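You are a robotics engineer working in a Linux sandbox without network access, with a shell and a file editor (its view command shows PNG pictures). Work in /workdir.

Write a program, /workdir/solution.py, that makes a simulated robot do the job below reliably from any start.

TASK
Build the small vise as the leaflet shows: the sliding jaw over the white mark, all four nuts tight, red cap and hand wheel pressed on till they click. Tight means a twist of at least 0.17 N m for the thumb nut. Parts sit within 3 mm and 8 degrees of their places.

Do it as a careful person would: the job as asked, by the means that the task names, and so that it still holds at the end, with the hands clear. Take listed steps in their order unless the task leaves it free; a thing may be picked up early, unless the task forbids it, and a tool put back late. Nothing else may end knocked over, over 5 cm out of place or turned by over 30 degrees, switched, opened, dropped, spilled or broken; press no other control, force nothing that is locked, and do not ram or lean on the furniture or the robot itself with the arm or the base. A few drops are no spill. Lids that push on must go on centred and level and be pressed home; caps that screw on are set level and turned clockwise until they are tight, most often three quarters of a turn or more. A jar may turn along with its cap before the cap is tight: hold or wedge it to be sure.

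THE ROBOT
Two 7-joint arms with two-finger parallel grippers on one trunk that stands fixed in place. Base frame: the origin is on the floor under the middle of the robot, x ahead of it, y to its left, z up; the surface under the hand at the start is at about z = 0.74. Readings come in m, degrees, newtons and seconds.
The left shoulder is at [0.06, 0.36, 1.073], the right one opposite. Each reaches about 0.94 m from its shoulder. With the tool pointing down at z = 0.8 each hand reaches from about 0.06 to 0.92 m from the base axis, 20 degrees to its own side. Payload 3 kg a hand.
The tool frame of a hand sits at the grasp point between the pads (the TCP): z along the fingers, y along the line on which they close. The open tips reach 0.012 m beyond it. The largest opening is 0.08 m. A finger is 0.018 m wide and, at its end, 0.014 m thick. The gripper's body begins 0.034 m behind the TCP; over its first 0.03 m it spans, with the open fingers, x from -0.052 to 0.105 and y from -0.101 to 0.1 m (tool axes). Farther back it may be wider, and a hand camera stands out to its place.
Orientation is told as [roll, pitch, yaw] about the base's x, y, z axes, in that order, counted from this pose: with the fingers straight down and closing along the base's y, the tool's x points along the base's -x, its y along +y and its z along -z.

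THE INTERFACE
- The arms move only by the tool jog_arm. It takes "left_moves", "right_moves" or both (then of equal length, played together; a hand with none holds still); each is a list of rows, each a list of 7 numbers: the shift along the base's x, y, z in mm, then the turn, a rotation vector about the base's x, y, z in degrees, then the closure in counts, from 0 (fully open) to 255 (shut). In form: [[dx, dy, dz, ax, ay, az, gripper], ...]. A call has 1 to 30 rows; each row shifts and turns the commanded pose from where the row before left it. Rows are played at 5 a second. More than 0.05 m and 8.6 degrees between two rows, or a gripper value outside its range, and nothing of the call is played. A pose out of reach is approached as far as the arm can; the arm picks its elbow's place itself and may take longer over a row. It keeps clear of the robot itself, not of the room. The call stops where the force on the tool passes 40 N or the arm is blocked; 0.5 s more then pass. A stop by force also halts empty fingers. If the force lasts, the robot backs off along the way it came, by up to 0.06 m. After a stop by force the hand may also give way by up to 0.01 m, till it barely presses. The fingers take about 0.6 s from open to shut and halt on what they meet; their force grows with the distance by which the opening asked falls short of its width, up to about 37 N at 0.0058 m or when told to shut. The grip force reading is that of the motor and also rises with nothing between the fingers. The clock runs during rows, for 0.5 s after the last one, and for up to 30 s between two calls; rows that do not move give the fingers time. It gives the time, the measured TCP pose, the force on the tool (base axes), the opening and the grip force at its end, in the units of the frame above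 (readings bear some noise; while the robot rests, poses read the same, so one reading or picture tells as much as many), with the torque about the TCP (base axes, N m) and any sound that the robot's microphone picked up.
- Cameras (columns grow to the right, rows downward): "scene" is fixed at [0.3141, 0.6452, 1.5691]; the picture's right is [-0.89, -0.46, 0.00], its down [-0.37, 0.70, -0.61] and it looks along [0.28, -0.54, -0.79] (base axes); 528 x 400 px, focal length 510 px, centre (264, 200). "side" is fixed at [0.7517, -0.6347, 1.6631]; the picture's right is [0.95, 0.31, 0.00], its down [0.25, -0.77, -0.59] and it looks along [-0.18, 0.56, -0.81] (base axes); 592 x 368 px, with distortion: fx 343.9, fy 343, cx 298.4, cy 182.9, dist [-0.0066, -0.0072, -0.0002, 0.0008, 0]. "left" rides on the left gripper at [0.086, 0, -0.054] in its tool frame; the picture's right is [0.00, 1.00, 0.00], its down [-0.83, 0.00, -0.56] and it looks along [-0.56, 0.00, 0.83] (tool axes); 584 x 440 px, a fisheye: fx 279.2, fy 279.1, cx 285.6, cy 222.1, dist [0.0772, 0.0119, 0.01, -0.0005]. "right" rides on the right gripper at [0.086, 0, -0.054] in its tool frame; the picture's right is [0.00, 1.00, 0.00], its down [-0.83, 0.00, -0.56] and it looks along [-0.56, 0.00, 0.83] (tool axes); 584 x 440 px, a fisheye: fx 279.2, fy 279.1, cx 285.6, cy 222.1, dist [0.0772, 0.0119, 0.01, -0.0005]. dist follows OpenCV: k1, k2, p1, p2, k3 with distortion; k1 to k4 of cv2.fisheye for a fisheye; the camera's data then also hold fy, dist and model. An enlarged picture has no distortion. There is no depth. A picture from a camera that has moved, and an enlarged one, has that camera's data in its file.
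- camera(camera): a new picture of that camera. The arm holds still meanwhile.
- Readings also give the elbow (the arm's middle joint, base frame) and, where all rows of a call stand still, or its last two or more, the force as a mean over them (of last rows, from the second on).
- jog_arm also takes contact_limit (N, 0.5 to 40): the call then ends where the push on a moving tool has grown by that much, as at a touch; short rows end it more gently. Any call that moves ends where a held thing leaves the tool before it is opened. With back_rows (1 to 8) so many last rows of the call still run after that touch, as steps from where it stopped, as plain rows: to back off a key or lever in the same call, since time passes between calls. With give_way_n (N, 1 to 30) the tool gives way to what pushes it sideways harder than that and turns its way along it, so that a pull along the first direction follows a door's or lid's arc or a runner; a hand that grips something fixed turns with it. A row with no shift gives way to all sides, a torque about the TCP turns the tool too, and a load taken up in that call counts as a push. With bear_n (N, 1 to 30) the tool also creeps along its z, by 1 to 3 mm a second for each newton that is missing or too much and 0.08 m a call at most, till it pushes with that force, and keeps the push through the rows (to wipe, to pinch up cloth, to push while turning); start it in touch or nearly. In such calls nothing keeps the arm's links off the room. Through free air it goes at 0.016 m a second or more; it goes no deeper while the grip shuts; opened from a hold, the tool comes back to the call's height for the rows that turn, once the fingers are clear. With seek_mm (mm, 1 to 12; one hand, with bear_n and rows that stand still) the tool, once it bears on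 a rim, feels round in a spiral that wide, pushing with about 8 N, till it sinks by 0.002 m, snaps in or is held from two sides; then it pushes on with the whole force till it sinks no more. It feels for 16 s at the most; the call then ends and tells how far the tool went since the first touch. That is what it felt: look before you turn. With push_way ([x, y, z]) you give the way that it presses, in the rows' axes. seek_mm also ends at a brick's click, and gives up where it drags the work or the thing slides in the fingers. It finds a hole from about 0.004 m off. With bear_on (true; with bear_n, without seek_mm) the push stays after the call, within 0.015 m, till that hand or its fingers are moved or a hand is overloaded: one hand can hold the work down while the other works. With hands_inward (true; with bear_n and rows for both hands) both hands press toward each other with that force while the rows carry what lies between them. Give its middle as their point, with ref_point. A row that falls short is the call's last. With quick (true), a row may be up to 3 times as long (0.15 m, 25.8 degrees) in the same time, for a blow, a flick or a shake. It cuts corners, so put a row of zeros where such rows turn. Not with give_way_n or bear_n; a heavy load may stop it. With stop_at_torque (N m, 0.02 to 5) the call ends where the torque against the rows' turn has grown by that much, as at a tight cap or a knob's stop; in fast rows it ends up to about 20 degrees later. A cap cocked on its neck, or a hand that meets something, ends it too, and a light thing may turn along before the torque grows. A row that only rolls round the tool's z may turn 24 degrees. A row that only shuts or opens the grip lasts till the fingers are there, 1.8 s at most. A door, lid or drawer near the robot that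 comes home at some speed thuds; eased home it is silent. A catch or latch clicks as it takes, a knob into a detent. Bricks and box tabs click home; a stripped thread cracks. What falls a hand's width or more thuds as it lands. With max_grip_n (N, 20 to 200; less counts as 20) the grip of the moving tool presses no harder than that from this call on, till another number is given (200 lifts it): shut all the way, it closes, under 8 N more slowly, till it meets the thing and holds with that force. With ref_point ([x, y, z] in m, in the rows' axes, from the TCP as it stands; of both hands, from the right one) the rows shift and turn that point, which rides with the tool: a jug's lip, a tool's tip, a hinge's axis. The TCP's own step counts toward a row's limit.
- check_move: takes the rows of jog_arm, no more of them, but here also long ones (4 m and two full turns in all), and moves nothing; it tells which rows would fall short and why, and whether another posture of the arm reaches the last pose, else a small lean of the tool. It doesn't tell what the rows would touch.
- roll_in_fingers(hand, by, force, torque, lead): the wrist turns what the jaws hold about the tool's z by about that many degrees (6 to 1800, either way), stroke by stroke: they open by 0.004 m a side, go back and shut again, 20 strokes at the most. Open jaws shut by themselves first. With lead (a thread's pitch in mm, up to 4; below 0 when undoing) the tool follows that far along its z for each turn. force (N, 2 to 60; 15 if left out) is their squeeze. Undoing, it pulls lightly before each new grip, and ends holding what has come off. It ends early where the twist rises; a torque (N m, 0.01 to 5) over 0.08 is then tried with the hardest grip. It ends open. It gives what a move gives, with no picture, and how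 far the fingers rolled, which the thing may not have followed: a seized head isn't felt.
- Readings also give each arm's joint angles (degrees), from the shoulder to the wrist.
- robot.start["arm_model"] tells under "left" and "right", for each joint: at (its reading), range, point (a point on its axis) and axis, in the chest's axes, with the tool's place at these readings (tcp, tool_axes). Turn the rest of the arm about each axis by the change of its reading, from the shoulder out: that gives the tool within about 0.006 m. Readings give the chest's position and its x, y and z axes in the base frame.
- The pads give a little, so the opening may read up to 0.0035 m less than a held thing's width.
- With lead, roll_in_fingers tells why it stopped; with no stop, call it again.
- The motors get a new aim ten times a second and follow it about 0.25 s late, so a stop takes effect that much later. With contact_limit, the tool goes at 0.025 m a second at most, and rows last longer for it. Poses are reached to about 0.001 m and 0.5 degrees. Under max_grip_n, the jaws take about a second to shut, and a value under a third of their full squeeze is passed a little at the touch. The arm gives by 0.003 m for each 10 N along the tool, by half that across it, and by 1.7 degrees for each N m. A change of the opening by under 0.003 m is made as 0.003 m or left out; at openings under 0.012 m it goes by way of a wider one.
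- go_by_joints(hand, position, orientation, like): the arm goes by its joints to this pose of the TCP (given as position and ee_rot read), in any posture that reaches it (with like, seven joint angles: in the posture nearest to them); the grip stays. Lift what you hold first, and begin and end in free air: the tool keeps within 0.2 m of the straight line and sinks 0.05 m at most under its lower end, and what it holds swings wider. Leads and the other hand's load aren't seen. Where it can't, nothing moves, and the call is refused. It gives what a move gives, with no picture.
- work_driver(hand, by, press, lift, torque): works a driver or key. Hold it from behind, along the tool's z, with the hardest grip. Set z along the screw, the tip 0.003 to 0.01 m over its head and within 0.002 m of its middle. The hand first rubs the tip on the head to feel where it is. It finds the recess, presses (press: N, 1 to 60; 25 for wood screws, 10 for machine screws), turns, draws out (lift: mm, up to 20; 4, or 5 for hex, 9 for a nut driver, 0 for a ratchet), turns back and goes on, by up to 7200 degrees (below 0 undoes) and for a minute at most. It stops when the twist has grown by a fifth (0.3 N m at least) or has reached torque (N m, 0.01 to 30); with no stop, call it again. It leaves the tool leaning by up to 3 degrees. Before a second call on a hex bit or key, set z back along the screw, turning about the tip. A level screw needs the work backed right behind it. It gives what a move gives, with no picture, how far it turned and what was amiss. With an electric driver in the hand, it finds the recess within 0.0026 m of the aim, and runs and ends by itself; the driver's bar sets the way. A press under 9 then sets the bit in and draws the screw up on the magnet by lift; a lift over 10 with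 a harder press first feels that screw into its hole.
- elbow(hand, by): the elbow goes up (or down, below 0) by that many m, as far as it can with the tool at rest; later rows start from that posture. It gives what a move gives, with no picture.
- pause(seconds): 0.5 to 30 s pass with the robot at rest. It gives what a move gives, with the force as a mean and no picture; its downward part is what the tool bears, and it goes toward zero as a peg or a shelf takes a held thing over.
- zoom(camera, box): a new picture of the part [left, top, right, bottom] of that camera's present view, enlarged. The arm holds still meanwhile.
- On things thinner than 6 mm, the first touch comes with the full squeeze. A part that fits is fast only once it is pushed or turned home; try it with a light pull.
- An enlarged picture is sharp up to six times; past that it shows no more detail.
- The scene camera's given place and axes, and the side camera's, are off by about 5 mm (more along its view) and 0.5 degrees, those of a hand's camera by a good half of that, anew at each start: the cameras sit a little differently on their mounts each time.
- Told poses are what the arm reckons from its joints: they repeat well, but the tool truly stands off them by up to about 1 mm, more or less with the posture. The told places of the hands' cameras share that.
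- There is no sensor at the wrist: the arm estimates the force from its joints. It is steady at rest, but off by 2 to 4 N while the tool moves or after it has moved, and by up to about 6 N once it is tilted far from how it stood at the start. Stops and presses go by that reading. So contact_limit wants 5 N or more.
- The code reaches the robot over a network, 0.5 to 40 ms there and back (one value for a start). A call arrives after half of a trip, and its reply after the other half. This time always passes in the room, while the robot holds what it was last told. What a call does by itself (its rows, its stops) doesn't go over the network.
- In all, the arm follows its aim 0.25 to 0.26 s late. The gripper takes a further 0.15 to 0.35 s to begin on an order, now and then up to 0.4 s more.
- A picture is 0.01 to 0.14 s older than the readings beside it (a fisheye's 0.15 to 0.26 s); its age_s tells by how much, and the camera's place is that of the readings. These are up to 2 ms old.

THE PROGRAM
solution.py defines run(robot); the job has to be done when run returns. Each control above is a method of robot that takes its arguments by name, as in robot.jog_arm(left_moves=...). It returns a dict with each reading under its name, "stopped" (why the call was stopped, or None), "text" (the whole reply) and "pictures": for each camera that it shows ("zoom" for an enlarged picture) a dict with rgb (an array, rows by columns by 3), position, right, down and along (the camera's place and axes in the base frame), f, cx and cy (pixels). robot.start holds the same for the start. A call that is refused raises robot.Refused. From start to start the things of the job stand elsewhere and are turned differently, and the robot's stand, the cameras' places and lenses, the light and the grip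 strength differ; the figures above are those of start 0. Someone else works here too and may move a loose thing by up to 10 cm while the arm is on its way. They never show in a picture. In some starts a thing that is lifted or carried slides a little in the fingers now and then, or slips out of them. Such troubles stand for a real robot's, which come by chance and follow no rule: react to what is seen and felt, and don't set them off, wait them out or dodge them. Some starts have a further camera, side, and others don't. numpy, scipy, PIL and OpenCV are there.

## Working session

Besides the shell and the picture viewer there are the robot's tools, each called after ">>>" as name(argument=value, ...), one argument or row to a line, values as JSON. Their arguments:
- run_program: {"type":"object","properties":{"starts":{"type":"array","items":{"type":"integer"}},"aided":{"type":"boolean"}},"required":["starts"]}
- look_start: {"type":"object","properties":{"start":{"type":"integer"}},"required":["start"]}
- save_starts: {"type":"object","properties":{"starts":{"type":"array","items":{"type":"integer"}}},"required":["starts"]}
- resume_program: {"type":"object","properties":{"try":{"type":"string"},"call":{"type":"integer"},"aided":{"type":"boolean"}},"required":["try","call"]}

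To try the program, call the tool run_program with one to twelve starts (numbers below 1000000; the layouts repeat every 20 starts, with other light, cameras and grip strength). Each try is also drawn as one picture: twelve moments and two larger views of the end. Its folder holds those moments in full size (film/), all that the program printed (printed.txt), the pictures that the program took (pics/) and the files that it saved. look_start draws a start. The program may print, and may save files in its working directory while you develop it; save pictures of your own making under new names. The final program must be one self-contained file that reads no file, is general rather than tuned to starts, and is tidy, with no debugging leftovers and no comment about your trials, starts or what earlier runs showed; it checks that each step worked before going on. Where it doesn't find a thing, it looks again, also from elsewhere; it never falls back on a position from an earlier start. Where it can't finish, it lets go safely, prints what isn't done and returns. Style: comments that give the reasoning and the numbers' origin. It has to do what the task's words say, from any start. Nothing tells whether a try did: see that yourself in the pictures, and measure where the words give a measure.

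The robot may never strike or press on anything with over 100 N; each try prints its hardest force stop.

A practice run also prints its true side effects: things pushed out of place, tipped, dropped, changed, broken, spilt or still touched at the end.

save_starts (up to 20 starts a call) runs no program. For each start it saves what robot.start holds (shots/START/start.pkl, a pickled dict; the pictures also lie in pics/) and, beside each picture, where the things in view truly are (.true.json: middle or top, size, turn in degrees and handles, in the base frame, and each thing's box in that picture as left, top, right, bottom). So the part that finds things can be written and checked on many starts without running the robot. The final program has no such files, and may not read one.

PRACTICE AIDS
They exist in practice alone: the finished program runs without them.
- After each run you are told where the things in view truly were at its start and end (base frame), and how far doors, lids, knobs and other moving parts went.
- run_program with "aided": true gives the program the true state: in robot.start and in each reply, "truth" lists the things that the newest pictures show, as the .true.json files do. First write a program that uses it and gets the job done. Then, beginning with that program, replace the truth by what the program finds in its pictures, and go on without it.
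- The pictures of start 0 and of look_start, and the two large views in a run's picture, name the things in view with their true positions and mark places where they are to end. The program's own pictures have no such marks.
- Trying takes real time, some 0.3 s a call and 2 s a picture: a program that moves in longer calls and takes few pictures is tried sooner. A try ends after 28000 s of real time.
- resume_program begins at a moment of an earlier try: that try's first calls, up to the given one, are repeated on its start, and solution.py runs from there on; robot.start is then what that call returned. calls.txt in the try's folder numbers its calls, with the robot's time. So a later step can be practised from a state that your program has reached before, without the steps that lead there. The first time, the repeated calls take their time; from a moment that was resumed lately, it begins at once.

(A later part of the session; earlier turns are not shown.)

```bash
cd /workdir && cat src/20_shapes.py src/30_vision.py
```

```text
# ---------------------------------------------------------------------------------------------
# The things' shapes. Their sizes were measured in close-up pictures, to about 0.2 mm.
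# ---------------------------------------------------------------------------------------------

TABLE = 740.0        # the top's height, as the task tells it
BOARD = 16.0         # the boards' thickness
WAYS = 42.0          # the bed's top above the table
STUD_X, STUD_Y = 84.0, 26.0
SEAT = 29.2          # the floor of the spindle's two seats
MARK = 24.0          # the tip of the white mark on the bed's flank, from the bed's middle


def bed_shape():
    """Origin under its middle, x towards the short studs."""
    top, floor = 41.3, 12.2
    s = Shape(3.0).box((-100, 100), (-42, 42), (0, floor)).box((-100, -82.5), (-42, 42), (0, top))
    s.box((-100, -66.4), (-42, 42), (0, SEAT)).box((67.1, 100), (-42, 42), (0, SEAT))
    s.loop(oblong(100, 41.8), 1.5).uprights(oblong(100, 41.8), (1.5, top))
    for k in (-1, 1):
        s.box((-100, 100), (22 * k, 42 * k), (0, top)).box((67.1, 100), (11.3 * k, 42 * k), (0, top))
        for x in ((-100, -66.4), (67.1, 78.6), (88.7, 100)):
            s.box(x, (7.1 * k, 42 * k), (0, top))
        s.loop([(-99.8, 23.1 * k), (99.8, 23.1 * k), (99.8, 41.2 * k), (-99.8, 41.2 * k)], WAYS)
        for rim in ([(-100, 23), (-100, 0)], [(-66.4, 22), (-66.4, 7.1), (-82.5, 7.1), (-82.5, 0)],
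                    [(67.1, 22), (67.1, 7.1), (78.6, 7.1), (78.6, 11.3), (88.7, 11.3), (88.7, 7.1),
                     (100, 7.1), (100, 23)]):
            s.line(*[(x, y * k, top) for x, y in rim])
        for x, tip in ((-STUD_X, 79), (STUD_X, 63)):
            s.rod(2.9, (top, tip - 0.6), (x, STUD_Y * k)).ring(2.5, tip, (x, STUD_Y * k))
    return s


def spindle_shape():
    """Origin in the collar, z towards the stub."""
    s = Shape(6.0).rod(6, (-163.5, -148)).rod(5.4, (-148, -19)).rod(6, (-19, 29))
    s.rod(10, (-4, 4)).rod(3.9, (29, 47.5))
    for radius, z in ((6, -163.5), (5.8, -148), (5.8, -19), (10, -4), (10, 4), (6, 29), (3.9, 47.5)):
        s.ring(radius, z, count=24)
    return s


def cradle_shape():
    """The two cradles on the jaw board, in the frame of the spindle that lies in them."""
    return Shape(2.0).box((-12, 12), (-14, 0), (-133, -122)).box((-12, 12), (-14, 0), (-23, -12))


def jaw_shape(back, front, holes, bore):
    """Origin under the holes, x towards the T-slot, which is 8 deep behind lips of 3."""
    s = Shape(2.5).box((back, front - 8), (-40, 40), (0, 30)).box((back, front), (-40, 40), (0, 6))
    corners = mirrored([(back, 40), (front, 40)])
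    s.loop(corners, 0).uprights(corners, (0, 30))
    s.loop(mirrored([(back, 40), (front, 40), (front, 23.7), (front - 3, 23.7), (front - 3, 28.6),
                     (front - 8, 28.6)]), 30)
    s.line((front, -23.7, 30), (front, -23.7, 6), (front, 23.7, 6), (front, 23.7, 30))
    for k in (-1, 1):
        s.box((back, front), (28.6 * k, 40 * k), (0, 30)).box((front - 3, front), (23.7 * k, 40 * k), (0, 30))
    for y in holes:
        s.ring(bore, 30, (0, y)).ring(bore, 0, (0, y))
    return s


def keep_shape():
    s = Shape(2.5).box((-16, 16), (-40, 40), (0, 14)).prism(oblong(15.9, 40), (0, 14))
    for y in (-STUD_Y, STUD_Y):
        s.ring(3.8, 14, (0, y)).ring(3.8, 0, (0, y))
    return s


def saddle_shape():
    """Origin under the post, its slot along x."""
    s = Shape(2.0).box((-13, 13), (-21.5, 21.5), (25.5, 32.4)).box((-11.8, 11.8), (-20.3, 20.3), (25.5, 33.6))
    s.rod(6, (33.6, 64.5)).ring(6, 33.6).ring(6, 64.5).ring(4.5, 66)
    s.loop(oblong(13, 21.5), 32.4).loop(oblong(11.8, 20.3), 33.6)
    for k in (-1, 1):
        s.box((-13, 13), (6.4 * k, 21.5 * k), (0, 32.4)).line((-13, 21.5 * k, 0.8), (13, 21.5 * k, 0.8))
        s.line(*[(13 * k, y, z) for y, z in ((-21.5, 32.4), (-21.5, 0.8), (-6.4, 0.8), (-6.4, 25.5),
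                                             (6.4, 25.5), (6.4, 0.8), (21.5, 0.8), (21.5, 32.4))])
    return s


def face_shape():
    """Origin under the back of the flange, x towards the side that grips."""
    s = Shape(2.0).box((0, 3.5), (-28, 28), (0, 24)).box((0, 11.9), (-23, 23), (0, 24))
    return s.prism(mirrored([(0, 28), (3.5, 28), (3.5, 23), (11.9, 23)]), (0, 24))


def nut_shape():
    """Origin under the hub."""
    s = Shape(1.5).rod(12, (5, 15)).rod(7.4, (0, 5))
    for radius, z in ((12, 15), (12, 5), (7.4, 5), (7.4, 0), (4.05, 15), (4.05, 0)):
        s.ring(radius, z)
    return s


def cap_shape():
    """Origin in its mouth."""
    s = Shape(1.5).rod(11, (0, 12)).rod(9, (0, 14), outline=False)
    return s.ring(11, 0).ring(11, 12).ring(9, 14).ring(6.5, 0)


def wheel_shape():
    """Origin in the mouth of the hub."""
    s = Shape(2.5).rod(26.7, (13.5, 24.5)).rod(25.2, (12, 26), outline=False).rod(9.5, (0, 12))
    for radius, z in ((26.7, 13.5), (26.7, 24.5), (25.2, 12), (25.2, 26), (9.5, 0), (9.5, 12), (5, 0), (9, 26)):
        s.ring(radius, z)
    return s


def board_shape(x, y):
    return Shape(5.0).box((-x, x), (-y, y), (0, BOARD)).prism(oblong(x, y), (0, BOARD))


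def leaflet_shape():
    """An A3 card with its stand behind it. Origin in its lower edge, z up its slant."""
    return Shape(10.0).box((-6, 240), (-217, 217), (0, 303))


@lru_cache(maxsize=None)
def hand_shape(gap, whole=True):
    """The hand in its tool frame, from the task's figures and side views of it.

    Less than whole, it is just what the hand's own camera sees."""
    s = Shape(4.0).box((-20, 20), (-102, 102), (-100, -34))
    for k in (-1, 1):
        for width, thick, z in ((9.2, 14.5, (-7, 12)), (10, 19, (-15, -7)), (10.5, 23, (-23, -15)),
                                (10.5, 27, (-34, -23))):
            s.box((-width, width), (k * gap / 2, k * (gap / 2 + thick)), z)
    if whole:
        s.box((-52, -20), (-17, 17), (-100, -47)).box((66, 106), (-22, 22), (-100, -47))
        s.box((-32, 90), (-32, 32), (-125, -70)).box((-45, 45), (-90, 90), (-170, -100))
        s.rod(95, (-300, -170))
    return s


def finger_edges(gap):
    """The lines of the fingers and of the hand's body that show well in its camera."""
    s = Shape(3.0).line((18, -45, -36.1), (18, 45, -36.1))
    s.step = 1.0                                              # the one long line is not to outvote the fingers
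    for a, b in (((9.55, 1.5, 8.67), (9.71, 13.0, 8.75)), ((9.55, 9.46, 7.5), (9.67, 9.41, -6.0)),
                 ((8.5, 8.05, -6.83), (-6.0, 7.99, -6.91)), ((-7.07, 7.3, -6.97), (-6.98, 1.0, -6.83)),
                 ((9.33, 14.44, 7.0), (9.6, 14.39, -6.0)), ((9.77, 14.0, -6.88), (9.9, 10.0, -6.97)),
                 ((-8.32, 8.86, -8.32), (-9.49, 16.43, -21.38))):
        for k in (-1, 1):
            s.line(*[(x, k * (y + gap / 2), z) for x, y, z in (a, b)])
    return s
# ---------------------------------------------------------------------------------------------
# Seeing: a shape's edges are projected into pictures and drawn onto the edges that show there.
# ---------------------------------------------------------------------------------------------

BINS = 8             # directions in which edges are told apart while searching

# The materials' hues as log(red / green), log(blue / green), measured against the hand's own grey.
HUES = {"table": [(-0.18, -0.12)], "wood": [(0.14, -0.27), (0.17, -0.35)], "grey": [(-0.02, 0.02)],
        "blue": [(-0.22, 0.48), (-0.5, 0.7)], "denim": [(-0.22, 0.22)], "red": [(0.55, 0.0), (1.0, -0.1)],
        "brass": [(0.02, -0.5), (0.2, -0.58), (0.35, -0.75)], "copper": [(0.33, -0.23), (0.48, -0.4), (0.62, -0.62)]}
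MATERIALS = [None, *HUES]


def sample(image, uv, how=cv2.INTER_LINEAR):
    """The image's values at pixel places of any shape; zero outside."""
    flat = np.float32(uv).reshape(-1, 2)
    flat = np.r_[flat, np.zeros((-len(flat) % 512 or 512, 2), np.float32)].reshape(-1, 512, 2)
    values = cv2.remap(image, flat, None, how).reshape(-1, *image.shape[2:])
    return values[:uv.size // 2].reshape(*uv.shape[:-1], *image.shape[2:])


class View:
    """An enlarged (so undistorted) picture from a camera at pose, on a hand at tool with fingers gap apart."""

    def __init__(self, picture, pose, tool, gap, grey):
        self.rgb, self.f, self.grey = picture["rgb"], picture["f"], grey
        self.centre = np.array([picture["cx"], picture["cy"]]) - 0.5    # told from the pixels' corners
        self.pose, self.eye, self.tool, self.gap = pose, pose[:3, 3], tool, gap

    def project(self, points):
        local = unplace(self.pose, points)
        return local[..., :2] / np.maximum(local[..., 2:], 1) * self.f + self.centre

    def scale(self, point):
        """Pixels per mm at that point."""
        return self.f / max(unplace(self.pose, point)[2], 30)

    def covered(self, shape, pose, grow):
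        """Where the picture shows the shape's bulk, grown by so much."""
        mask = np.zeros(self.rgb.shape[:2], np.uint8)
        for low, high in [*shape.boxes, *(np.array([(x - r, y - r, a), (x + r, y + r, b)]) for x, y, r, a, b in shape.rods)]:
            corners = place(pose, grid(*np.c_[low - grow, high + grow]))
            cv2.fillConvexPoly(mask, cv2.convexHull(np.int32(self.project(corners))), 1)
        return mask

    @cached_property
    def free(self):
        """Where the picture shows something other than the camera's own hand."""
        mask = np.zeros(self.rgb.shape[:2], np.uint8)
        mask[3:-3, 3:-3] = 1
        if self.tool is None:
            return mask
        return mask & ~self.covered(hand_shape(round(self.gap), False), self.tool, 0.5)

    def shows(self, points, others=()):
        """Which points are in the picture and not behind the hand or one of the other things."""
        shown = sample(self.free, self.project(points), cv2.INTER_NEAREST) > 0
        if shown.any():
            middle = points[shown].mean(0)
            spread = norm(points[shown] - middle, axis=1).max()
            for thing in others:
                if norm(np.cross(thing.middle - middle, unit(self.eye - middle))) < spread + thing.shape.radius:
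                    shown &= ~thing.shape.hides(unplace(thing.pose, points), unplace(thing.pose, self.eye), -1.0)
        return shown

    @cached_property
    def labels(self):
        """The number of the material whose hue is nearest, for each pixel that is not on the hand."""
        light = np.log((cv2.GaussianBlur(np.float32(self.rgb), (0, 0), 1.2) + 4) / np.float32(self.grey + 4))
        cells = np.int32(np.clip((light[..., ::2] - light[..., 1:2]) * 50 + 64.5, 0, 127))
        hues = np.array([(*hue, k) for k, name in enumerate(HUES, 1) for hue in HUES[name]])
        nearest = norm(grid(*[(np.arange(128) - 64) / 50] * 2)[:, None] - hues[:, :2], axis=2).argmin(1)
        return np.uint8(hues[nearest, 2]).reshape(128, 128)[cells[..., 0], cells[..., 1]] * self.free

    def materials(self, points):
        """The material that shows at each point; 0 where the picture doesn't hold it."""
        return sample(self.labels, self.project(points), cv2.INTER_NEAREST)

    def _gradients(self):
        """Products of the colour gradients."""
        smooth = cv2.GaussianBlur(np.float32(self.rgb), (0, 0), 0.9)
        dx, dy = cv2.Sobel(smooth, -1, 1, 0) / 8, cv2.Sobel(smooth, -1, 0, 1) / 8
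        return np.dstack([cv2.transform(product, np.ones((1, 3)) / 3) for product in (dx * dx, dx * dy, dy * dy)])

    @cached_property
    def faintest(self):
        """The faintest edge that stands out from the picture's grain."""
        return 0.6 + 1.6 * float(np.sqrt(np.percentile(self._gradients()[::3, ::3, ::2].sum(2), 30)))

    @cached_property
    def tensor(self):
        return self._gradients() / self.faintest ** 2

    def around(self, middle, radius):
        """The part of the view that holds that ball; small parts are quick to work on."""
        uv = self.project(middle + radius * sphere(20))
        size = np.array(self.rgb.shape[1::-1])
        low = np.int32(np.clip(uv.min(0) - 8, 0, size - 16))
        high = np.int32(np.clip(uv.max(0) + 8, low + 16, size))
        window = np.s_[low[1]:high[1], low[0]:high[0]]
        cx, cy = self.centre + 0.5 - low
        part = View({"rgb": self.rgb[window], "f": self.f, "cx": cx, "cy": cy}, self.pose, self.tool, self.gap, self.grey)
        part.faintest = self.faintest
        return part

    @staticmethod
    def _across(tensor, nx, ny):
        """The strength of edges with that normal; edges that run another way count as none."""
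        across = tensor[..., 0] * nx ** 2 + 2 * tensor[..., 1] * nx * ny + tensor[..., 2] * ny ** 2
        return np.sqrt(np.maximum(across, 0)), across > 0.85 * (tensor[..., 0] + tensor[..., 2])

    def nearest_edges(self, uv, normals, reach):
        """For each place, how far along its normal the likeliest edge lies, and how clear it is (0 to 1)."""
        steps = np.arange(-int(reach) - 2, int(reach) + 3)
        tensor = sample(self.tensor, uv[:, None] + normals[:, None] * steps[:, None], cv2.INTER_CUBIC)
        strength, parallel = self._across(tensor, normals[:, :1], normals[:, 1:])
        before, here, after = strength[:, :-2], strength[:, 1:-1], strength[:, 2:]
        peaks = (here > before) & (here >= after) & (here > 1) & parallel[:, 1:-1]
        offsets = steps[1:-1] + peaks * 0.5 * (before - after) / np.minimum(before - 2 * here + after, -1e-6)
        odds = peaks * np.sqrt(np.minimum(here, 12)) * np.exp(-0.5 * (offsets / (0.6 * reach)) ** 2)
        best = np.arange(len(uv)), odds.argmax(1)
        return offsets[best], (odds[best] > 0.05) * np.clip(here[best] / 3, 0, 1)

    def edge_maps(self, slack, margin):
        """For each of the BINS normals, how near (within slack pixels) a clear edge is."""
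        disc = cv2.getStructuringElement(cv2.MORPH_ELLIPSE, (slack | 1, slack | 1))
        layers = []
        for a in np.arange(BINS) * np.pi / BINS:
            strength, parallel = self._across(self.tensor, np.float32(np.cos(a)), np.float32(np.sin(a)))
            layer = cv2.dilate(np.clip((strength - 1) / 4, 0, 1) * parallel * self.free, disc)
            layers.append(np.pad(np.uint8(255 * cv2.GaussianBlur(layer, (0, 0), 0.4 * slack)), margin))
        return np.array(layers)

    def outline(self, shape, pose, others=()):
        """The shape's edges that show: points in its own frame, and their normals in the picture."""
        points, tangents = shape.edges(unplace(pose, self.eye))
        shown = self.shows(place(pose, points), others)
        points, tangents = points[shown], tangents[shown]
        along = unit(self.project(place(pose, points + 0.1 * tangents)) - self.project(place(pose, points)))
        return points, along[:, ::-1] * (-1, 1)


def fit(shape, pose, views, others=(), reach=4.0, slack=(10, 10, 10, 15, 15, 15), pivot=None):
    """Draws the shape from pose onto edges up to reach mm off. Gives the pose and the share that matches.

    slack is how far it is expected to shift and turn along and about the axes of pivot. Each of several
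    views may also be shifted a little, since their places are only known to about 0.2 degrees."""
    pivot = frame(None, place(pose, shape.middle)) if pivot is None else pivot
    inner = inv(pivot) @ pose
    spread = np.r_[slack, np.repeat([view.f * (0.003 if len(views) > 1 else 1e-6) for view in views], 2)]
    state = np.zeros(len(spread))

    def posed(x):
        return pivot @ frame(turn(x[3:6]), x[:3]) @ inner

    def matches(share):
        """For every edge point: how its pixel moves with the state, its miss, its clarity, the reach."""
        now = posed(state)
        nudged = [posed(state + 0.01 * step) for step in np.eye(len(state))[:6]]
        for k, view in enumerate(views):
            points, normals = view.outline(shape, now, others)
            pixels = max(1.5, share * reach * view.scale(pivot[:3, 3]))
            uv = view.project(place(now, points))
            slopes = np.zeros((len(points), len(state)))
            slopes[:, :6] = np.array([np.sum((view.project(place(p, points)) - uv) * normals, 1) for p in nudged]).T / 0.01
            slopes[:, 6 + 2 * k:8 + 2 * k] = normals
            misses, clear = view.nearest_edges(uv + state[6 + 2 * k:8 + 2 * k], normals, pixels)
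            yield slopes, misses, clear, np.full(len(points), pixels)

    for share in (1, 0.7, 0.45, 0.3, 0.18, 0.1, 0):
        slopes, misses, clear, pixels = (np.concatenate(column) for column in zip(*matches(share)))
        step = np.zeros(len(state))
        for tolerance in (0.8, 0.4, 0.25):                   # reweighted, so that stray edges drop out
            weights = clear / (1 + ((misses - slopes @ step) / (tolerance * pixels)) ** 2) / (1 + 0.6 * pixels) ** 2
            step = np.linalg.solve(slopes.T @ (slopes * weights[:, None]) + np.diag(spread ** -2.0),
                                   slopes.T @ (weights * misses) - state / spread ** 2)
        state += step
    _, misses, clear, _ = (np.concatenate(column) for column in zip(*matches(0)))
    return posed(state), float(np.sum(clear * np.exp(-0.5 * (misses / 0.9) ** 2)) / (len(misses) + 8))


def search(shape, poses, views, shifts, slack, count, twins=(np.eye(4),)):
    """Tries each of the poses at each of the shifts. Gives the few that lie best on edges within slack mm."""
    poses, middle = np.array(poses), place(poses[0], shape.middle)
    rots, ats = poses[:, :3, :3], poses[:, None, :3, 3]
    scores = np.zeros((len(poses), len(shifts)), np.int32)
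    for view in views:
        moves = np.int32(np.round(view.project(middle + shifts) - view.project(middle))).clip(-300, 300)
        margin = 2 * np.abs(moves).max() + 1
        maps = view.edge_maps(int(np.clip(round(slack * view.scale(middle)), 1, 14)), margin)
        ways = np.int32(np.round(6 * unit((view.eye - middle) @ rots)))
        points, tangents = np.array([shape.sketch(*way) for way in ways]).swapaxes(0, 1) @ rots.transpose(0, 2, 1)
        uv = view.project(points + ats)
        along = view.project(points + ats + 0.1 * tangents) - uv
        bins = np.int32(np.round(np.arctan2(along[..., 0], -along[..., 1]) / np.pi * BINS)) % BINS
        uv = np.int32(np.round(uv)).clip(-(margin // 2) - 1, np.array(view.rgb.shape[1::-1]) + margin // 2) + margin
        cells, steps = np.ravel_multi_index((bins, uv[..., 1], uv[..., 0]), maps.shape), moves @ (1, maps.shape[2])
        for score, row in zip(scores, cells):
            score += maps.take(row[:, None] + steps).sum(0, dtype=np.int32)
    best, corners = [], place_each(poses, shape.corners)
    for _ in range(count):
        k, j = np.unravel_index(scores.argmax(), scores.shape)
        best.append(moved(poses[k], shifts[j]))
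        apart = np.min([norm(corners - place(poses[k] @ twin, shape.corners), axis=2).max(1) for twin in twins], 0)
        scores[np.hypot(apart[:, None], norm(shifts - shifts[j], axis=1)) < 3 * slack] = 0
    return best
```

```bash
cd /workdir && cat src/40_arm.py src/50_scene.py
```

```text
# ---------------------------------------------------------------------------------------------
# The arms.
# ---------------------------------------------------------------------------------------------

DOWN = np.diag([-1.0, 1.0, -1.0])      # the tool's axes at roll, pitch and yaw 0
CAMERA = frame(turn(-34.17 * Y) @ turn(90 * Z), (86, 0, -54))     # in the tool frame, as the task tells it
OPEN = 80.0


def tool_down(at, yaw):
    return frame(turn(yaw * Z) @ DOWN, at)


class Arm:
    """One arm with its gripper and camera. Rows count from the commanded pose, so that is kept as aim."""

    def __init__(self, robot, side):
        self.robot, self.side, self.sign = robot, side, 1 if side == "left" else -1
        self.chain = {name: np.array(value, float) for name, value in robot.start["arm_model"][side].items()}
        self.chest = frame(np.array(robot.start["chest axes"]).T, 1000 * np.array(robot.start["chest position"]))
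        self.shoulder = place(self.chest, 1000 * self.chain["point"][0])
        self.lens = robot.start["pictures"][side]
        self.camera, self.grey = CAMERA, np.ones(3)
        self.read(robot.start)
        self.aim, self.opening, self.settled = self.pose, self.gap, True

    def read(self, reply):
        def value(name):
            return np.array(reply[f"{self.side}_{name}"], float)

        rot = Rotation.from_euler("xyz", value("ee_rot"), degrees=True).as_matrix() @ DOWN
        self.pose = frame(rot, 1000 * value("position"))
        self.gap, self.force, self.torque = 1000 * float(value("finger_gap")), value("wrist_force"), value("wrist_torque")
        self.text = reply.get("text", "")
        self.stopped = reply.get("stopped") or "out of reach" in self.text

    # --- poses and paths ---

    def wrist(self, poses):
        """The last joint's angle, which follows the tool's yaw from the arm's plane, and that plane's heading."""
        plane = heading(poses[..., :3, 3] - self.shoulder)
        return wrap(self.sign * (yaw_of(poses[..., :3, :3] @ DOWN) - plane) + 45) - 45, plane

    def radius(self, points):
        return norm((points - self.shoulder)[..., :2], axis=-1)

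    def _split(self, pose):
        """A pose as place, lean and yaw; the yaw is counted the way that the last joint can turn."""
        wrist, plane = self.wrist(pose)
        return np.r_[pose[:3, 3], turn_of(swing(-Z, pose[:3, 2])), plane + self.sign * wrist]

    def strain(self, poses):
        """How far elbow and forearm must twist for each pose (degrees); infinite where it is out of reach.

        Damped least squares on the robot's own arm model, with every joint 4 degrees short of its ends."""
        chain, goals = self.chain, inv(self.chest) @ np.array(poses)
        low, high = (chain["range"] + (4, -4)).T
        wrists, planes = self.wrist(np.array(poses))
        joints = np.c_[-self.sign * planes, np.tile([10, 0, 125, 0, 50], (len(goals), 1)), wrists].clip(low, high)
        loose = np.ones_like(joints)
        for _ in range(24):
            rot, at, axes, points = np.tile(np.eye(3), (len(goals), 1, 1)), np.zeros((len(goals), 3)), [], []
            for k in range(7):
                axes.append(rot @ unit(chain["axis"][k]))
                points.append(rot @ chain["point"][k] + at)
                step = turn(axes[k] * (joints[:, k:k + 1] - chain["at"][k]))
                rot, at = step @ rot, np.einsum("nij,nj->ni", step, at - points[k]) + points[k]
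            tcp = rot @ chain["tcp"] + at
            miss = np.c_[3 * (goals[:, :3, 3] / 1000 - tcp),            # 1 m counts as 3 radians
                         np.radians(turn_of(goals[:, :3, :3] @ chain["tool_axes"] @ rot.transpose(0, 2, 1)))]
            slopes = np.stack([np.c_[3 * np.cross(a, tcp - p), a] for a, p in zip(axes, points)], 2) * loose[:, None]
            pull = np.linalg.solve(slopes @ slopes.transpose(0, 2, 1) + 0.002 * np.eye(6), miss[..., None])
            wanted = joints + np.degrees(slopes.transpose(0, 2, 1) @ pull)[..., 0].clip(-20, 20)
            joints = wanted.clip(low, high)
            loose = np.where(wanted == joints, 1, 0.1)
        reached = (norm(miss, axis=1) < 0.004) & (np.abs(wrists + 45) < 158)
        return np.where(reached, np.abs(joints[:, 2]) + 0.3 * np.abs(joints[:, 4]), np.inf)

    def path(self, start, goals, step=40.0):
        """Poses for rows from start through the goals. The hand turns the way that its last joint allows."""
        poses = []
        for goal in goals:
            a, b = self._split(start), self._split(goal)
            turning = norm(b[3:6] - a[3:6]) + abs(b[6] - a[6])
            count = int(np.ceil(max(norm(b[:3] - a[:3]) / step, turning / min(8.3, step), 1e-6)))
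            for s in a + np.arange(1, count + 1)[:, None] / count * (b - a):
                poses.append(frame(turn(s[3:6]) @ turn(s[6] * Z) @ DOWN, s[:3]))
            start = goal
        return poses

    def _rows(self, poses):
        grip = float(np.clip(255 * (1 - self.opening / OPEN), 0, 255))
        return [[*(b[:3, 3] - a[:3, 3]).tolist(), *turn_of(b[:3, :3] @ a[:3, :3].T).tolist(), grip]
                for a, b in zip([self.aim] + poses, poses)]

    def reaches(self, goals):
        """Asks the robot whether it can follow the whole way."""
        poses = self.path(self.aim, goals, 100)
        poses = poses[::-(len(poses) // 30 + 1)][::-1]
        try:
            return "would fall short" not in self.robot.check_move(**{f"{self.side}_moves": self._rows(poses)})["text"]
        except self.robot.Refused:
            return False

    # --- moving ---

    def play(self, poses, **options):
        """Plays rows through the poses. False if the robot stopped them."""
        for k in range(0, len(poses), 30):
            self.read(self.robot.jog_arm(**{f"{self.side}_moves": self._rows(poses[k:k + 30])}, **options))
            self.settled = False
            self.aim = poses[k:k + 30][-1]
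            if self.stopped or "bear_n" in options:
                self.aim = self.pose
            if self.stopped:
                return False
        return True

    def go(self, *goals, step=40.0, **options):
        return self.play(self.path(self.aim, goals, step), **options)

    def rest(self):
        """The arm lags by 0.25 s and a picture by as much again."""
        if not self.settled:
            self.read(self.robot.pause(seconds=0.5))
            self.aim, self.settled = self.pose, True

    def grip(self, opening, **options):
        self.opening = opening
        self.play([self.aim], **options)

    # --- looking ---

    def look(self, points):
        """An enlarged picture of the part of the fisheye's view that holds these points."""
        self.rest()
        local = unplace(self.pose @ self.camera, points)
        theta = np.arccos(unit(local)[:, 2:])
        bent = theta * np.polyval([*self.lens["dist"][::-1], 1], theta ** 2)
        size = np.array(self.lens["rgb"].shape[1::-1])
        uv = np.clip(unit(local[:, :2]) * bent * self.lens["f"] + (self.lens["cx"], self.lens["cy"]), 0, size)
        half = np.maximum(np.ptp(uv, axis=0) / 2, size[0] / 12)       # it is sharp up to six times
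        middle = np.clip((uv.min(0) + uv.max(0)) / 2, half, size - half)
        reply = self.robot.zoom(camera=self.side, box=[int(v) for v in np.r_[middle - half, middle + half]])
        return View(reply["pictures"]["zoom"], self.pose @ self.camera, self.pose, self.gap, self.grey)

    def calibrate(self):
        """Finds how the camera truly sits (some mm and 0.3 degrees off) from where it sees the fingers."""
        lines = finger_edges(self.gap)
        view = self.look(place(self.pose, grid((-15, 15), (-50, 50), (-20, 15))))
        view.tool = None
        guesses = [moved(self.pose, by) for by in grid(*[np.arange(-12, 13, 3.0)] * 3)]
        fits = [fit(lines, pose, [view], reach=2, slack=(4, 4, 4, 0.5, 0.5, 0.5), pivot=view.pose)
                for pose in search(lines, guesses, [view], grid(*[(-1, 0, 1)] * 3), 1.2, 5)]
        pose, share = max(fits, key=lambda found: found[1])
        self.camera = inv(pose) @ view.pose
        self.grey = view.rgb[-90:-20, 100:-100].mean((0, 1))       # the hand's body serves as a grey card
        return share
# ---------------------------------------------------------------------------------------------
# Finding the things on the table.
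# ---------------------------------------------------------------------------------------------

SIDES = [Z, -Z, X, -X, Y, -Y]
HALF_TURN = [np.eye(4), frame(turn(180 * Z))]
SPINS = [frame(turn(a * Z)) for a in range(0, 360, 15)]


@dataclass(eq=False)
class Kind:
    name: str
    shape: Shape
    material: str
    plan: tuple                  # its length and width from above
    ups: list                    # its own directions that can point up when it rests; the usual one first
    twins: list = field(default_factory=lambda: [np.eye(4)])      # turns that leave it the same
    count: int = 1
    usual: int = 1               # how many of ups are searched first
    enough: float = 0.42         # the share of matching edges that shows it is there; bare ground gives under 0.3

    def resting(self, up, yaw, at):
        """Its pose when it rests with its middle over the point at."""
        rot = turn(yaw * Z) @ swing(up, Z)
        return frame(rot, at - rot @ self.shape.middle * (1, 1, 0) - Z * (self.shape.skin @ up).min())

    def attitudes(self, stage):
        """Rotations to search: as it usually rests, then leaning or on other sides, then any."""
        step = np.clip(np.degrees(5 / self.shape.radius), 2, 14)
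        if self.twins is SPINS:
            ups = [self.ups, [turn(a * X) @ Z for a in np.arange(step, 180, step)], []][stage]
        else:
            leaning = [turn(lean * turn(a * Z) @ X) @ self.ups[0] for lean in (12, 24, 35) for a in range(0, 360, 45)]
            ups = [self.ups[:self.usual], self.ups[self.usual:] + leaning, sphere(70)][stage] if stage == 0 or self.ups[1:] else []
        return [turn(yaw * Z) @ swing(up, Z) for up in ups
                for yaw in np.arange(0, 360, 360 if self.twins is SPINS and abs(up[2]) == 1 else step * (1 + stage / 2))]


BED = Kind("bed", bed_shape(), "blue", (200, 84), [Z])
JAW_BOARD = Kind("jaw board", board_shape(115, 125), "wood", (230, 250), [Z], HALF_TURN, enough=0.3)
FITTINGS_BOARD = Kind("fittings board", board_shape(85, 125), "wood", (170, 250), [Z], HALF_TURN, enough=0.3)
SPINDLE = Kind("spindle", spindle_shape(), "grey", (210, 12), [Y], SPINS, enough=0.26)
FIXED_JAW = Kind("fixed jaw", jaw_shape(-16, 26, (-STUD_Y, STUD_Y), 3.6), "grey", (80, 40), SIDES)
SLIDING_JAW = Kind("sliding jaw", jaw_shape(-22, 28, (0,), 6.5), "grey", (80, 46), SIDES)
KEEP = Kind("keep", keep_shape(), "grey", (80, 32), [Z, X, Y],
            [twin @ over for twin in HALF_TURN for over in (np.eye(4), frame(turn(180 * X), (0, 0, 14)))])
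SADDLE = Kind("saddle", saddle_shape(), "brass", (40, 28), [Z, X, -X, Y, -Y], HALF_TURN)
FACE = Kind("face", face_shape(), "copper", (52, 14), [Z, X, -X], [np.eye(4), frame(turn(180 * X), (0, 0, 24))], 2, 3)
NUT = Kind("nut", nut_shape(), "brass", (22, 22), [Z, unit(np.array([0, 5, 4.6])), Y, -Z], SPINS, 4, enough=0.33)
CAP = Kind("cap", cap_shape(), "red", (20, 20), [Z, Y, -Z], SPINS)
WHEEL = Kind("wheel", wheel_shape(), "grey", (50, 20), [Y, -Z, unit(np.array([0, 12, 15.7]))], SPINS)
PARTS = [SPINDLE, FIXED_JAW, SLIDING_JAW, KEEP, SADDLE, FACE, NUT, CAP, WHEEL]


@dataclass(eq=False)
class Thing:
    shape: Shape
    pose: np.ndarray
    kind: Kind = None

    @property
    def middle(self):
        return place(self.pose, self.shape.middle)

    def distance(self, points):
        return self.shape.distance(unplace(self.pose, points))

    def skin(self):
        return place(self.pose, self.shape.skin)


def settled(kind, pose, level):
    """The pose put exactly at rest on ground at that level, if it is nearly so; else None."""
    middle = place(pose, kind.shape.middle)
    for rot in [(pose @ twin)[:3, :3] for twin in (kind.twins[:1] if kind.twins is SPINS else kind.twins)]:
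        for up in kind.ups:
            if angle(rot @ up, Z) < 8 - kind.shape.radius / 25:
                rest = kind.resting(up, yaw_of(rot @ swing(up, Z).T), np.r_[middle[:2], level])
                if abs(place(rest, kind.shape.middle)[2] - middle[2]) < 3:
                    return rest
    return None


def unspun(kind, pose):
    """Round things are spun so that their y points most upward; their x is level then."""
    return pose @ frame(turn((heading(pose[2]) - 90) * Z)) if kind.twins is SPINS else pose


def best_views(views, middle, radius, count=4):
    """The views that show that spot best, one for each place of a camera."""
    ring = middle + radius * sphere(20)
    ranked = sorted(((view.shows(ring).mean() ** 2 * view.scale(middle) * unit(view.eye - middle)[2], k)
                     for k, view in enumerate(views)), reverse=True)
    chosen = []
    for worth, k in ranked:
        if worth > 0.15 * ranked[0][0] and (radius > 80 or all(norm(views[k].eye - v.eye) > 20 for v in chosen)):
            chosen.append(views[k])
    return chosen[:count + 2 * (radius > 80)]


def hue_share(kind, pose, views, others):
    """How much of what the views should show of the thing has its colour. Where metal glares or mirrors,
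    it looks grey or like wood, so these count half."""
    middle = kind.shape.middle
    points = place(pose, middle + 0.8 * (kind.shape.skin[::len(kind.shape.skin) // 100 + 1] - middle))
    labels = np.concatenate([view.materials(points[view.shows(points, others)]) for view in views])
    worth = np.array([1.0 if name == kind.material else 0.5 * (name in ("grey", "wood")) for name in MATERIALS])
    return worth[labels].sum() / (len(labels) + 1)


def locate(kind, middle, views, others, stage, span=(12, 12, 12), shape=None):
    """Searches round middle for a thing of that kind. Gives its pose and how well it matches (0 to 1)."""
    shape = shape or kind.shape
    poses = [frame(rot, middle - rot @ shape.middle) for rot in kind.attitudes(stage)]
    if not (poses and views):
        return None, 0.0
    views = [view.around(middle, shape.radius + max(span) + 5) for view in views]
    step = 2 + min(shape.radius / 50, 2)
    shifts = grid(*[step * np.arange(-(s // step), s // step + 1) for s in span])
    slack = (8, 8, 6, 10, 10, 10) if kind.ups[1:] else (10, 10, 1.5, 0.3, 0.3, 5)
    found = [fit(shape, pose, views, others, 1.6 * step, slack) for pose in search(shape, poses, views, shifts, step, 4, kind.twins)]
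    return max(((unspun(kind, pose), share * min(1.0, 0.4 + hue_share(kind, pose, views, others)))
                for pose, share in found), key=lambda pair: pair[1])


class Chart:
    """The views laid over each other on level planes: which share of them shows which material where."""

    CELL = 4.0
    XS, YS = np.arange(150, 1050, CELL), np.arange(-850, 750, CELL)       # all that the arms can reach

    def __init__(self, views):
        self.views, self.top = views, None
        green = self.shares([TABLE + 3])[TABLE + 3]["table"]
        solid = cv2.morphologyEx(np.uint8(green > 0.5), cv2.MORPH_OPEN, np.ones((7, 7)))
        self.top = cv2.fillConvexPoly(0 * solid, cv2.convexHull(cv2.findNonZero(solid)), 1)
        self.hidden = (self.top > 0) & (green == 0)

    def _homography(self, view, z):
        """From a cell's column and row on the plane at height z to the view's pixels."""
        cells = np.array([[0, self.CELL, self.XS[0]], [self.CELL, 0, self.YS[0]], [0, 0, z], [0, 0, 1]])
        return np.array([[view.f, 0, view.centre[0]], [0, view.f, view.centre[1]], Z]) @ inv(view.pose)[:3] @ cells

    def shares(self, heights, known=None):
        """For each height and material, its share. Given known things, all that shows them or lies beyond
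        the table's top is left out, so that it casts no ghosts on the other planes."""
        counts = np.zeros((len(heights), len(MATERIALS), len(self.XS), len(self.YS)), np.uint8)
        for view in self.views:
            labels = view.labels
            if known is not None:
                labels = labels * cv2.warpPerspective(self.top, self._homography(view, TABLE), labels.shape[::-1])
                _, patches, sizes, _ = cv2.connectedComponentsWithStats(np.uint8(labels == MATERIALS.index("brass")))
                cloth = sizes[:, cv2.CC_STAT_AREA] > 4000 * (view.f / (view.eye[2] - TABLE)) ** 2    # twice the saddle
                labels[cloth[patches] & (patches > 0)] = 0
                for thing in known:
                    covered = view.covered(thing.shape, thing.pose, 1 + thing.shape.radius / 25) > 0
                    if thing.kind in (JAW_BOARD, FITTINGS_BOARD):      # bare board is just more ground
                        labels[covered & (labels == MATERIALS.index("wood"))] = MATERIALS.index("table")
                    else:
                        labels[covered] = 0
            for k, z in enumerate(heights):
                counts[k] += cv2.warpPerspective(labels, self._homography(view, z), (len(self.YS), len(self.XS)),
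                                                 flags=cv2.INTER_NEAREST | cv2.WARP_INVERSE_MAP) == np.c_[:len(MATERIALS)][..., None]
        return {z: dict(zip(HUES, np.float32(count[1:]) / np.maximum(count[1:].sum(0, dtype=np.uint8), 2)))
                for z, count in zip(heights, counts)}

    def at(self, layer, points):
        return sample(np.float32(layer), (points[..., 1::-1] - (self.YS[0], self.XS[0])) / self.CELL)

    def spots(self, layers, plan, count, least=0.2):
        """Where an oblong of that plan is fullest and its rim emptiest: points and the oblong's yaws."""
        reach = int(norm(plan) / 2 / self.CELL) + 4
        cells = grid(*[self.CELL * np.arange(-reach, reach + 1)] * 2, [0])
        best, which = np.zeros(self.top.shape, np.float32), np.zeros((*self.top.shape, 2))
        for yaw in np.arange(0, 180, 180 if plan[0] == plan[1] else max(2, 1000 / max(plan))):
            out = (np.abs(cells @ turn(yaw * Z))[:, :2] - np.array(plan) / 2).max(1).reshape(2 * reach + 1, -1)
            inside, rim = out <= 0, (out > 4) & (out < 13)
            for z, layer in layers.items():
                match = cv2.filter2D(layer, -1, np.float32(inside / inside.sum() - 0.7 * rim / rim.sum()))
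                which[match > best] = z, yaw
                best = np.maximum(best, match)
        found = []
        while len(found) < count and best.max() > least:
            i, j = np.unravel_index(best.argmax(), best.shape)
            found.append((np.array([self.XS[i], self.YS[j], which[i, j, 0]]), which[i, j, 1]))
            cv2.circle(best, (int(j), int(i)), int((max(plan) / 4 + 10) / self.CELL), 0, -1)
        return found


class Scene:
    """What is known of the table: its things, the leaflet and the heaps of cloth."""

    def __init__(self):
        self.bed, self.built, self.loose, self.boards, self.cradles, self.leaflet = [], [], [], [], [], []
        self.chart = self.heights = None

    def solids(self, *without):
        return [thing for thing in self.bed + self.built + self.loose + self.boards + self.cradles if thing not in without]

    def vise(self, *without):
        """The bed with all that is built on it, as one shape in the bed's frame."""
        return Group([(thing.shape, inv(self.bed[0].pose) @ thing.pose)
                      for thing in self.bed + self.built if thing not in without])

    def move_vise(self, pose):
        change = pose @ inv(self.bed[0].pose)
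        for thing in self.bed + self.built:
            thing.pose = change @ thing.pose

    def level(self, point):
        """The height of the ground under that point."""
        above = np.r_[point[:2], TABLE + BOARD / 2][None]
        return TABLE + BOARD * any(board.distance(above) < 0 for board in self.boards)

    def room(self, shape, poses, without=(), most=5.0):
        """How far the shape is, at each of the poses, from anything hard (up to most), and how high over cloth."""
        tips, inverse = place_each(poses, shape.tips), inv(poses)
        room = np.minimum(tips[..., 2].min(1) - TABLE, most)
        for thing in self.solids(*without) + self.leaflet:
            near = shape.distance(place_each(inverse, thing.middle[None])[:, 0]) < thing.shape.radius + most
            near = np.flatnonzero(near & (room > -3))
            skin = thing.skin()
            for rows in np.array_split(near, len(near) // 20 + 1) if len(near) else ():
                room[rows] = np.minimum(room[rows], thing.distance(tips[rows]).min(1))
                if thing not in self.boards + self.leaflet:            # these are flat, so the tips meet them first
                    room[rows] = np.minimum(room[rows], shape.distance(place_each(inverse[rows], skin)).min(1))
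        heaps = self.chart.at(self.heights, tips)
        return room, np.where(heaps > 0, tips[..., 2] - TABLE - heaps, 25).min(1)

    def update(self, views):
        """Finds everything anew. Large things first, since they hide the rest."""
        self.chart = chart = Chart(views)
        shares = chart.shares(TABLE + np.arange(3, 170, 20))
        self.heights = self._heaps(shares)
        self.leaflet = [Thing(leaflet_shape(), frame(turn((wrap(2 * yaw) / 2) * Z), at) @ frame(turn(27 * Y), -85 * X))
                        for at, yaw in chart.spots({TABLE: np.float32(chart.hidden & (shares[TABLE + 3]["wood"] < 0.5))},
                                                   (170, 420), 1, 0.5)]
        self.boards, self.loose = [], []
        self.boards = self._find([JAW_BOARD, FITTINGS_BOARD], [TABLE + BOARD / 2], [])
        for bed in self._find([BED], [TABLE + 30], self.boards, self.vise() if self.bed else None):
            self.bed = self.bed or [bed]
            self.move_vise(bed.pose)
        wanted = [kind for kind in PARTS for _ in range(kind.count - sum(thing.kind is kind for thing in self.built))]
        self.loose = self._find(wanted, TABLE + np.arange(8, 100 if self.built else 50, 11), self.solids())
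        self.cradles = self.cradles or [Thing(cradle_shape(), thing.pose) for thing in self.loose if thing.kind is SPINDLE]
        chart.views = []                                               # they take much memory

    def _heaps(self, shares):
        """Heights of the large blue or yellow things: as high as no view sees the table through them."""
        cloth = {z: share["denim"] + share["brass"] for z, share in shares.items()}
        patches = cv2.morphologyEx(np.uint8((cloth[TABLE + 3] > 0.6) & self.chart.hidden), cv2.MORPH_CLOSE, np.ones((3, 3)))
        _, patches, sizes, _ = cv2.connectedComponentsWithStats(cv2.morphologyEx(patches, cv2.MORPH_OPEN, np.ones((4, 4))))
        inside = (patches > 0) & (sizes[patches, cv2.CC_STAT_AREA] * Chart.CELL ** 2 > 5000)
        heights = np.zeros(inside.shape, np.float32)
        for z in list(cloth)[1:]:
            heights[inside] = z - TABLE
            inside &= cloth[z] > 0.8
        return heights

    def _find(self, wanted, heights, others, shape=None):
        """Finds things of the wanted kinds. The best matches are taken first and explain their spots."""
        chart, found, wanted = self.chart, [], list(wanted)
        for stage in range(3):
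            for _ in range(3):
                known, before = others + found, len(wanted)
                shares = chart.shares(heights, known + self.leaflet)
                matches = [(*self._match(kind, at, known, stage, shape), kind) for kind in dict.fromkeys(wanted)
                           for at, _ in chart.spots(self._layers(kind, shares), kind.plan,
                                                    wanted.count(kind) + (4 if kind.material == "grey" else 2) // (1 + stage))]
                for pose, share, kind in sorted(matches, key=lambda match: -match[1] / match[2].enough):
                    thing = Thing(kind.shape, pose, kind)
                    thing.share = share, stage  #DEBUG
                    if kind in wanted and share > kind.enough * (1.25, 1.1, 1)[stage] and self._has_room(thing, others, found):
                        found.append(thing)
                        wanted.remove(kind)
                if not wanted:
                    return found
                if len(wanted) == before:
                    break
        return found

    def _has_room(self, thing, others, found):
        """A true match lies neither in the ground nor in something else, though a stud may pass through it."""
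        return (thing.middle[2] > TABLE + 3 and all(other.distance(thing.middle[None]) > 0 for other in found + self.boards)
                and all(np.mean(other.distance(thing.skin()) < -2) < 0.2 for other in others + found))

    def _layers(self, kind, shares):
        """Where the kind's material shows, away from the cloth, with the glare and mirrored wood on it."""
        clear = cv2.dilate(self.heights, np.ones((5, 5))) == 0
        doubtful = [name for name in ("grey", "wood") if name != kind.material and kind.shape.radius < 60]
        return {z: clear * (share[kind.material] + sum(share[name] for name in doubtful) * np.minimum(
            0.8, 0.3 + 4 * share[kind.material])) for z, share in shares.items()}

    def _match(self, kind, at, known, stage, shape):
        span = np.r_[[6 + min(max(kind.plan) / 6, 14) + 8 * (kind.material == "wood")] * 2, 12 + kind.shape.radius / 8 if kind.ups[1:] or kind is SPINDLE else 0]
        if not span[2]:
            at = np.r_[at[:2], TABLE + (shape or kind.shape).middle[2]]
        elif kind is SADDLE:
            at = at + 12 * Z                                           # its bronze body is the lower half
        return locate(kind, at, best_views(self.chart.views, at, kind.shape.radius), known, stage, span, shape)
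```

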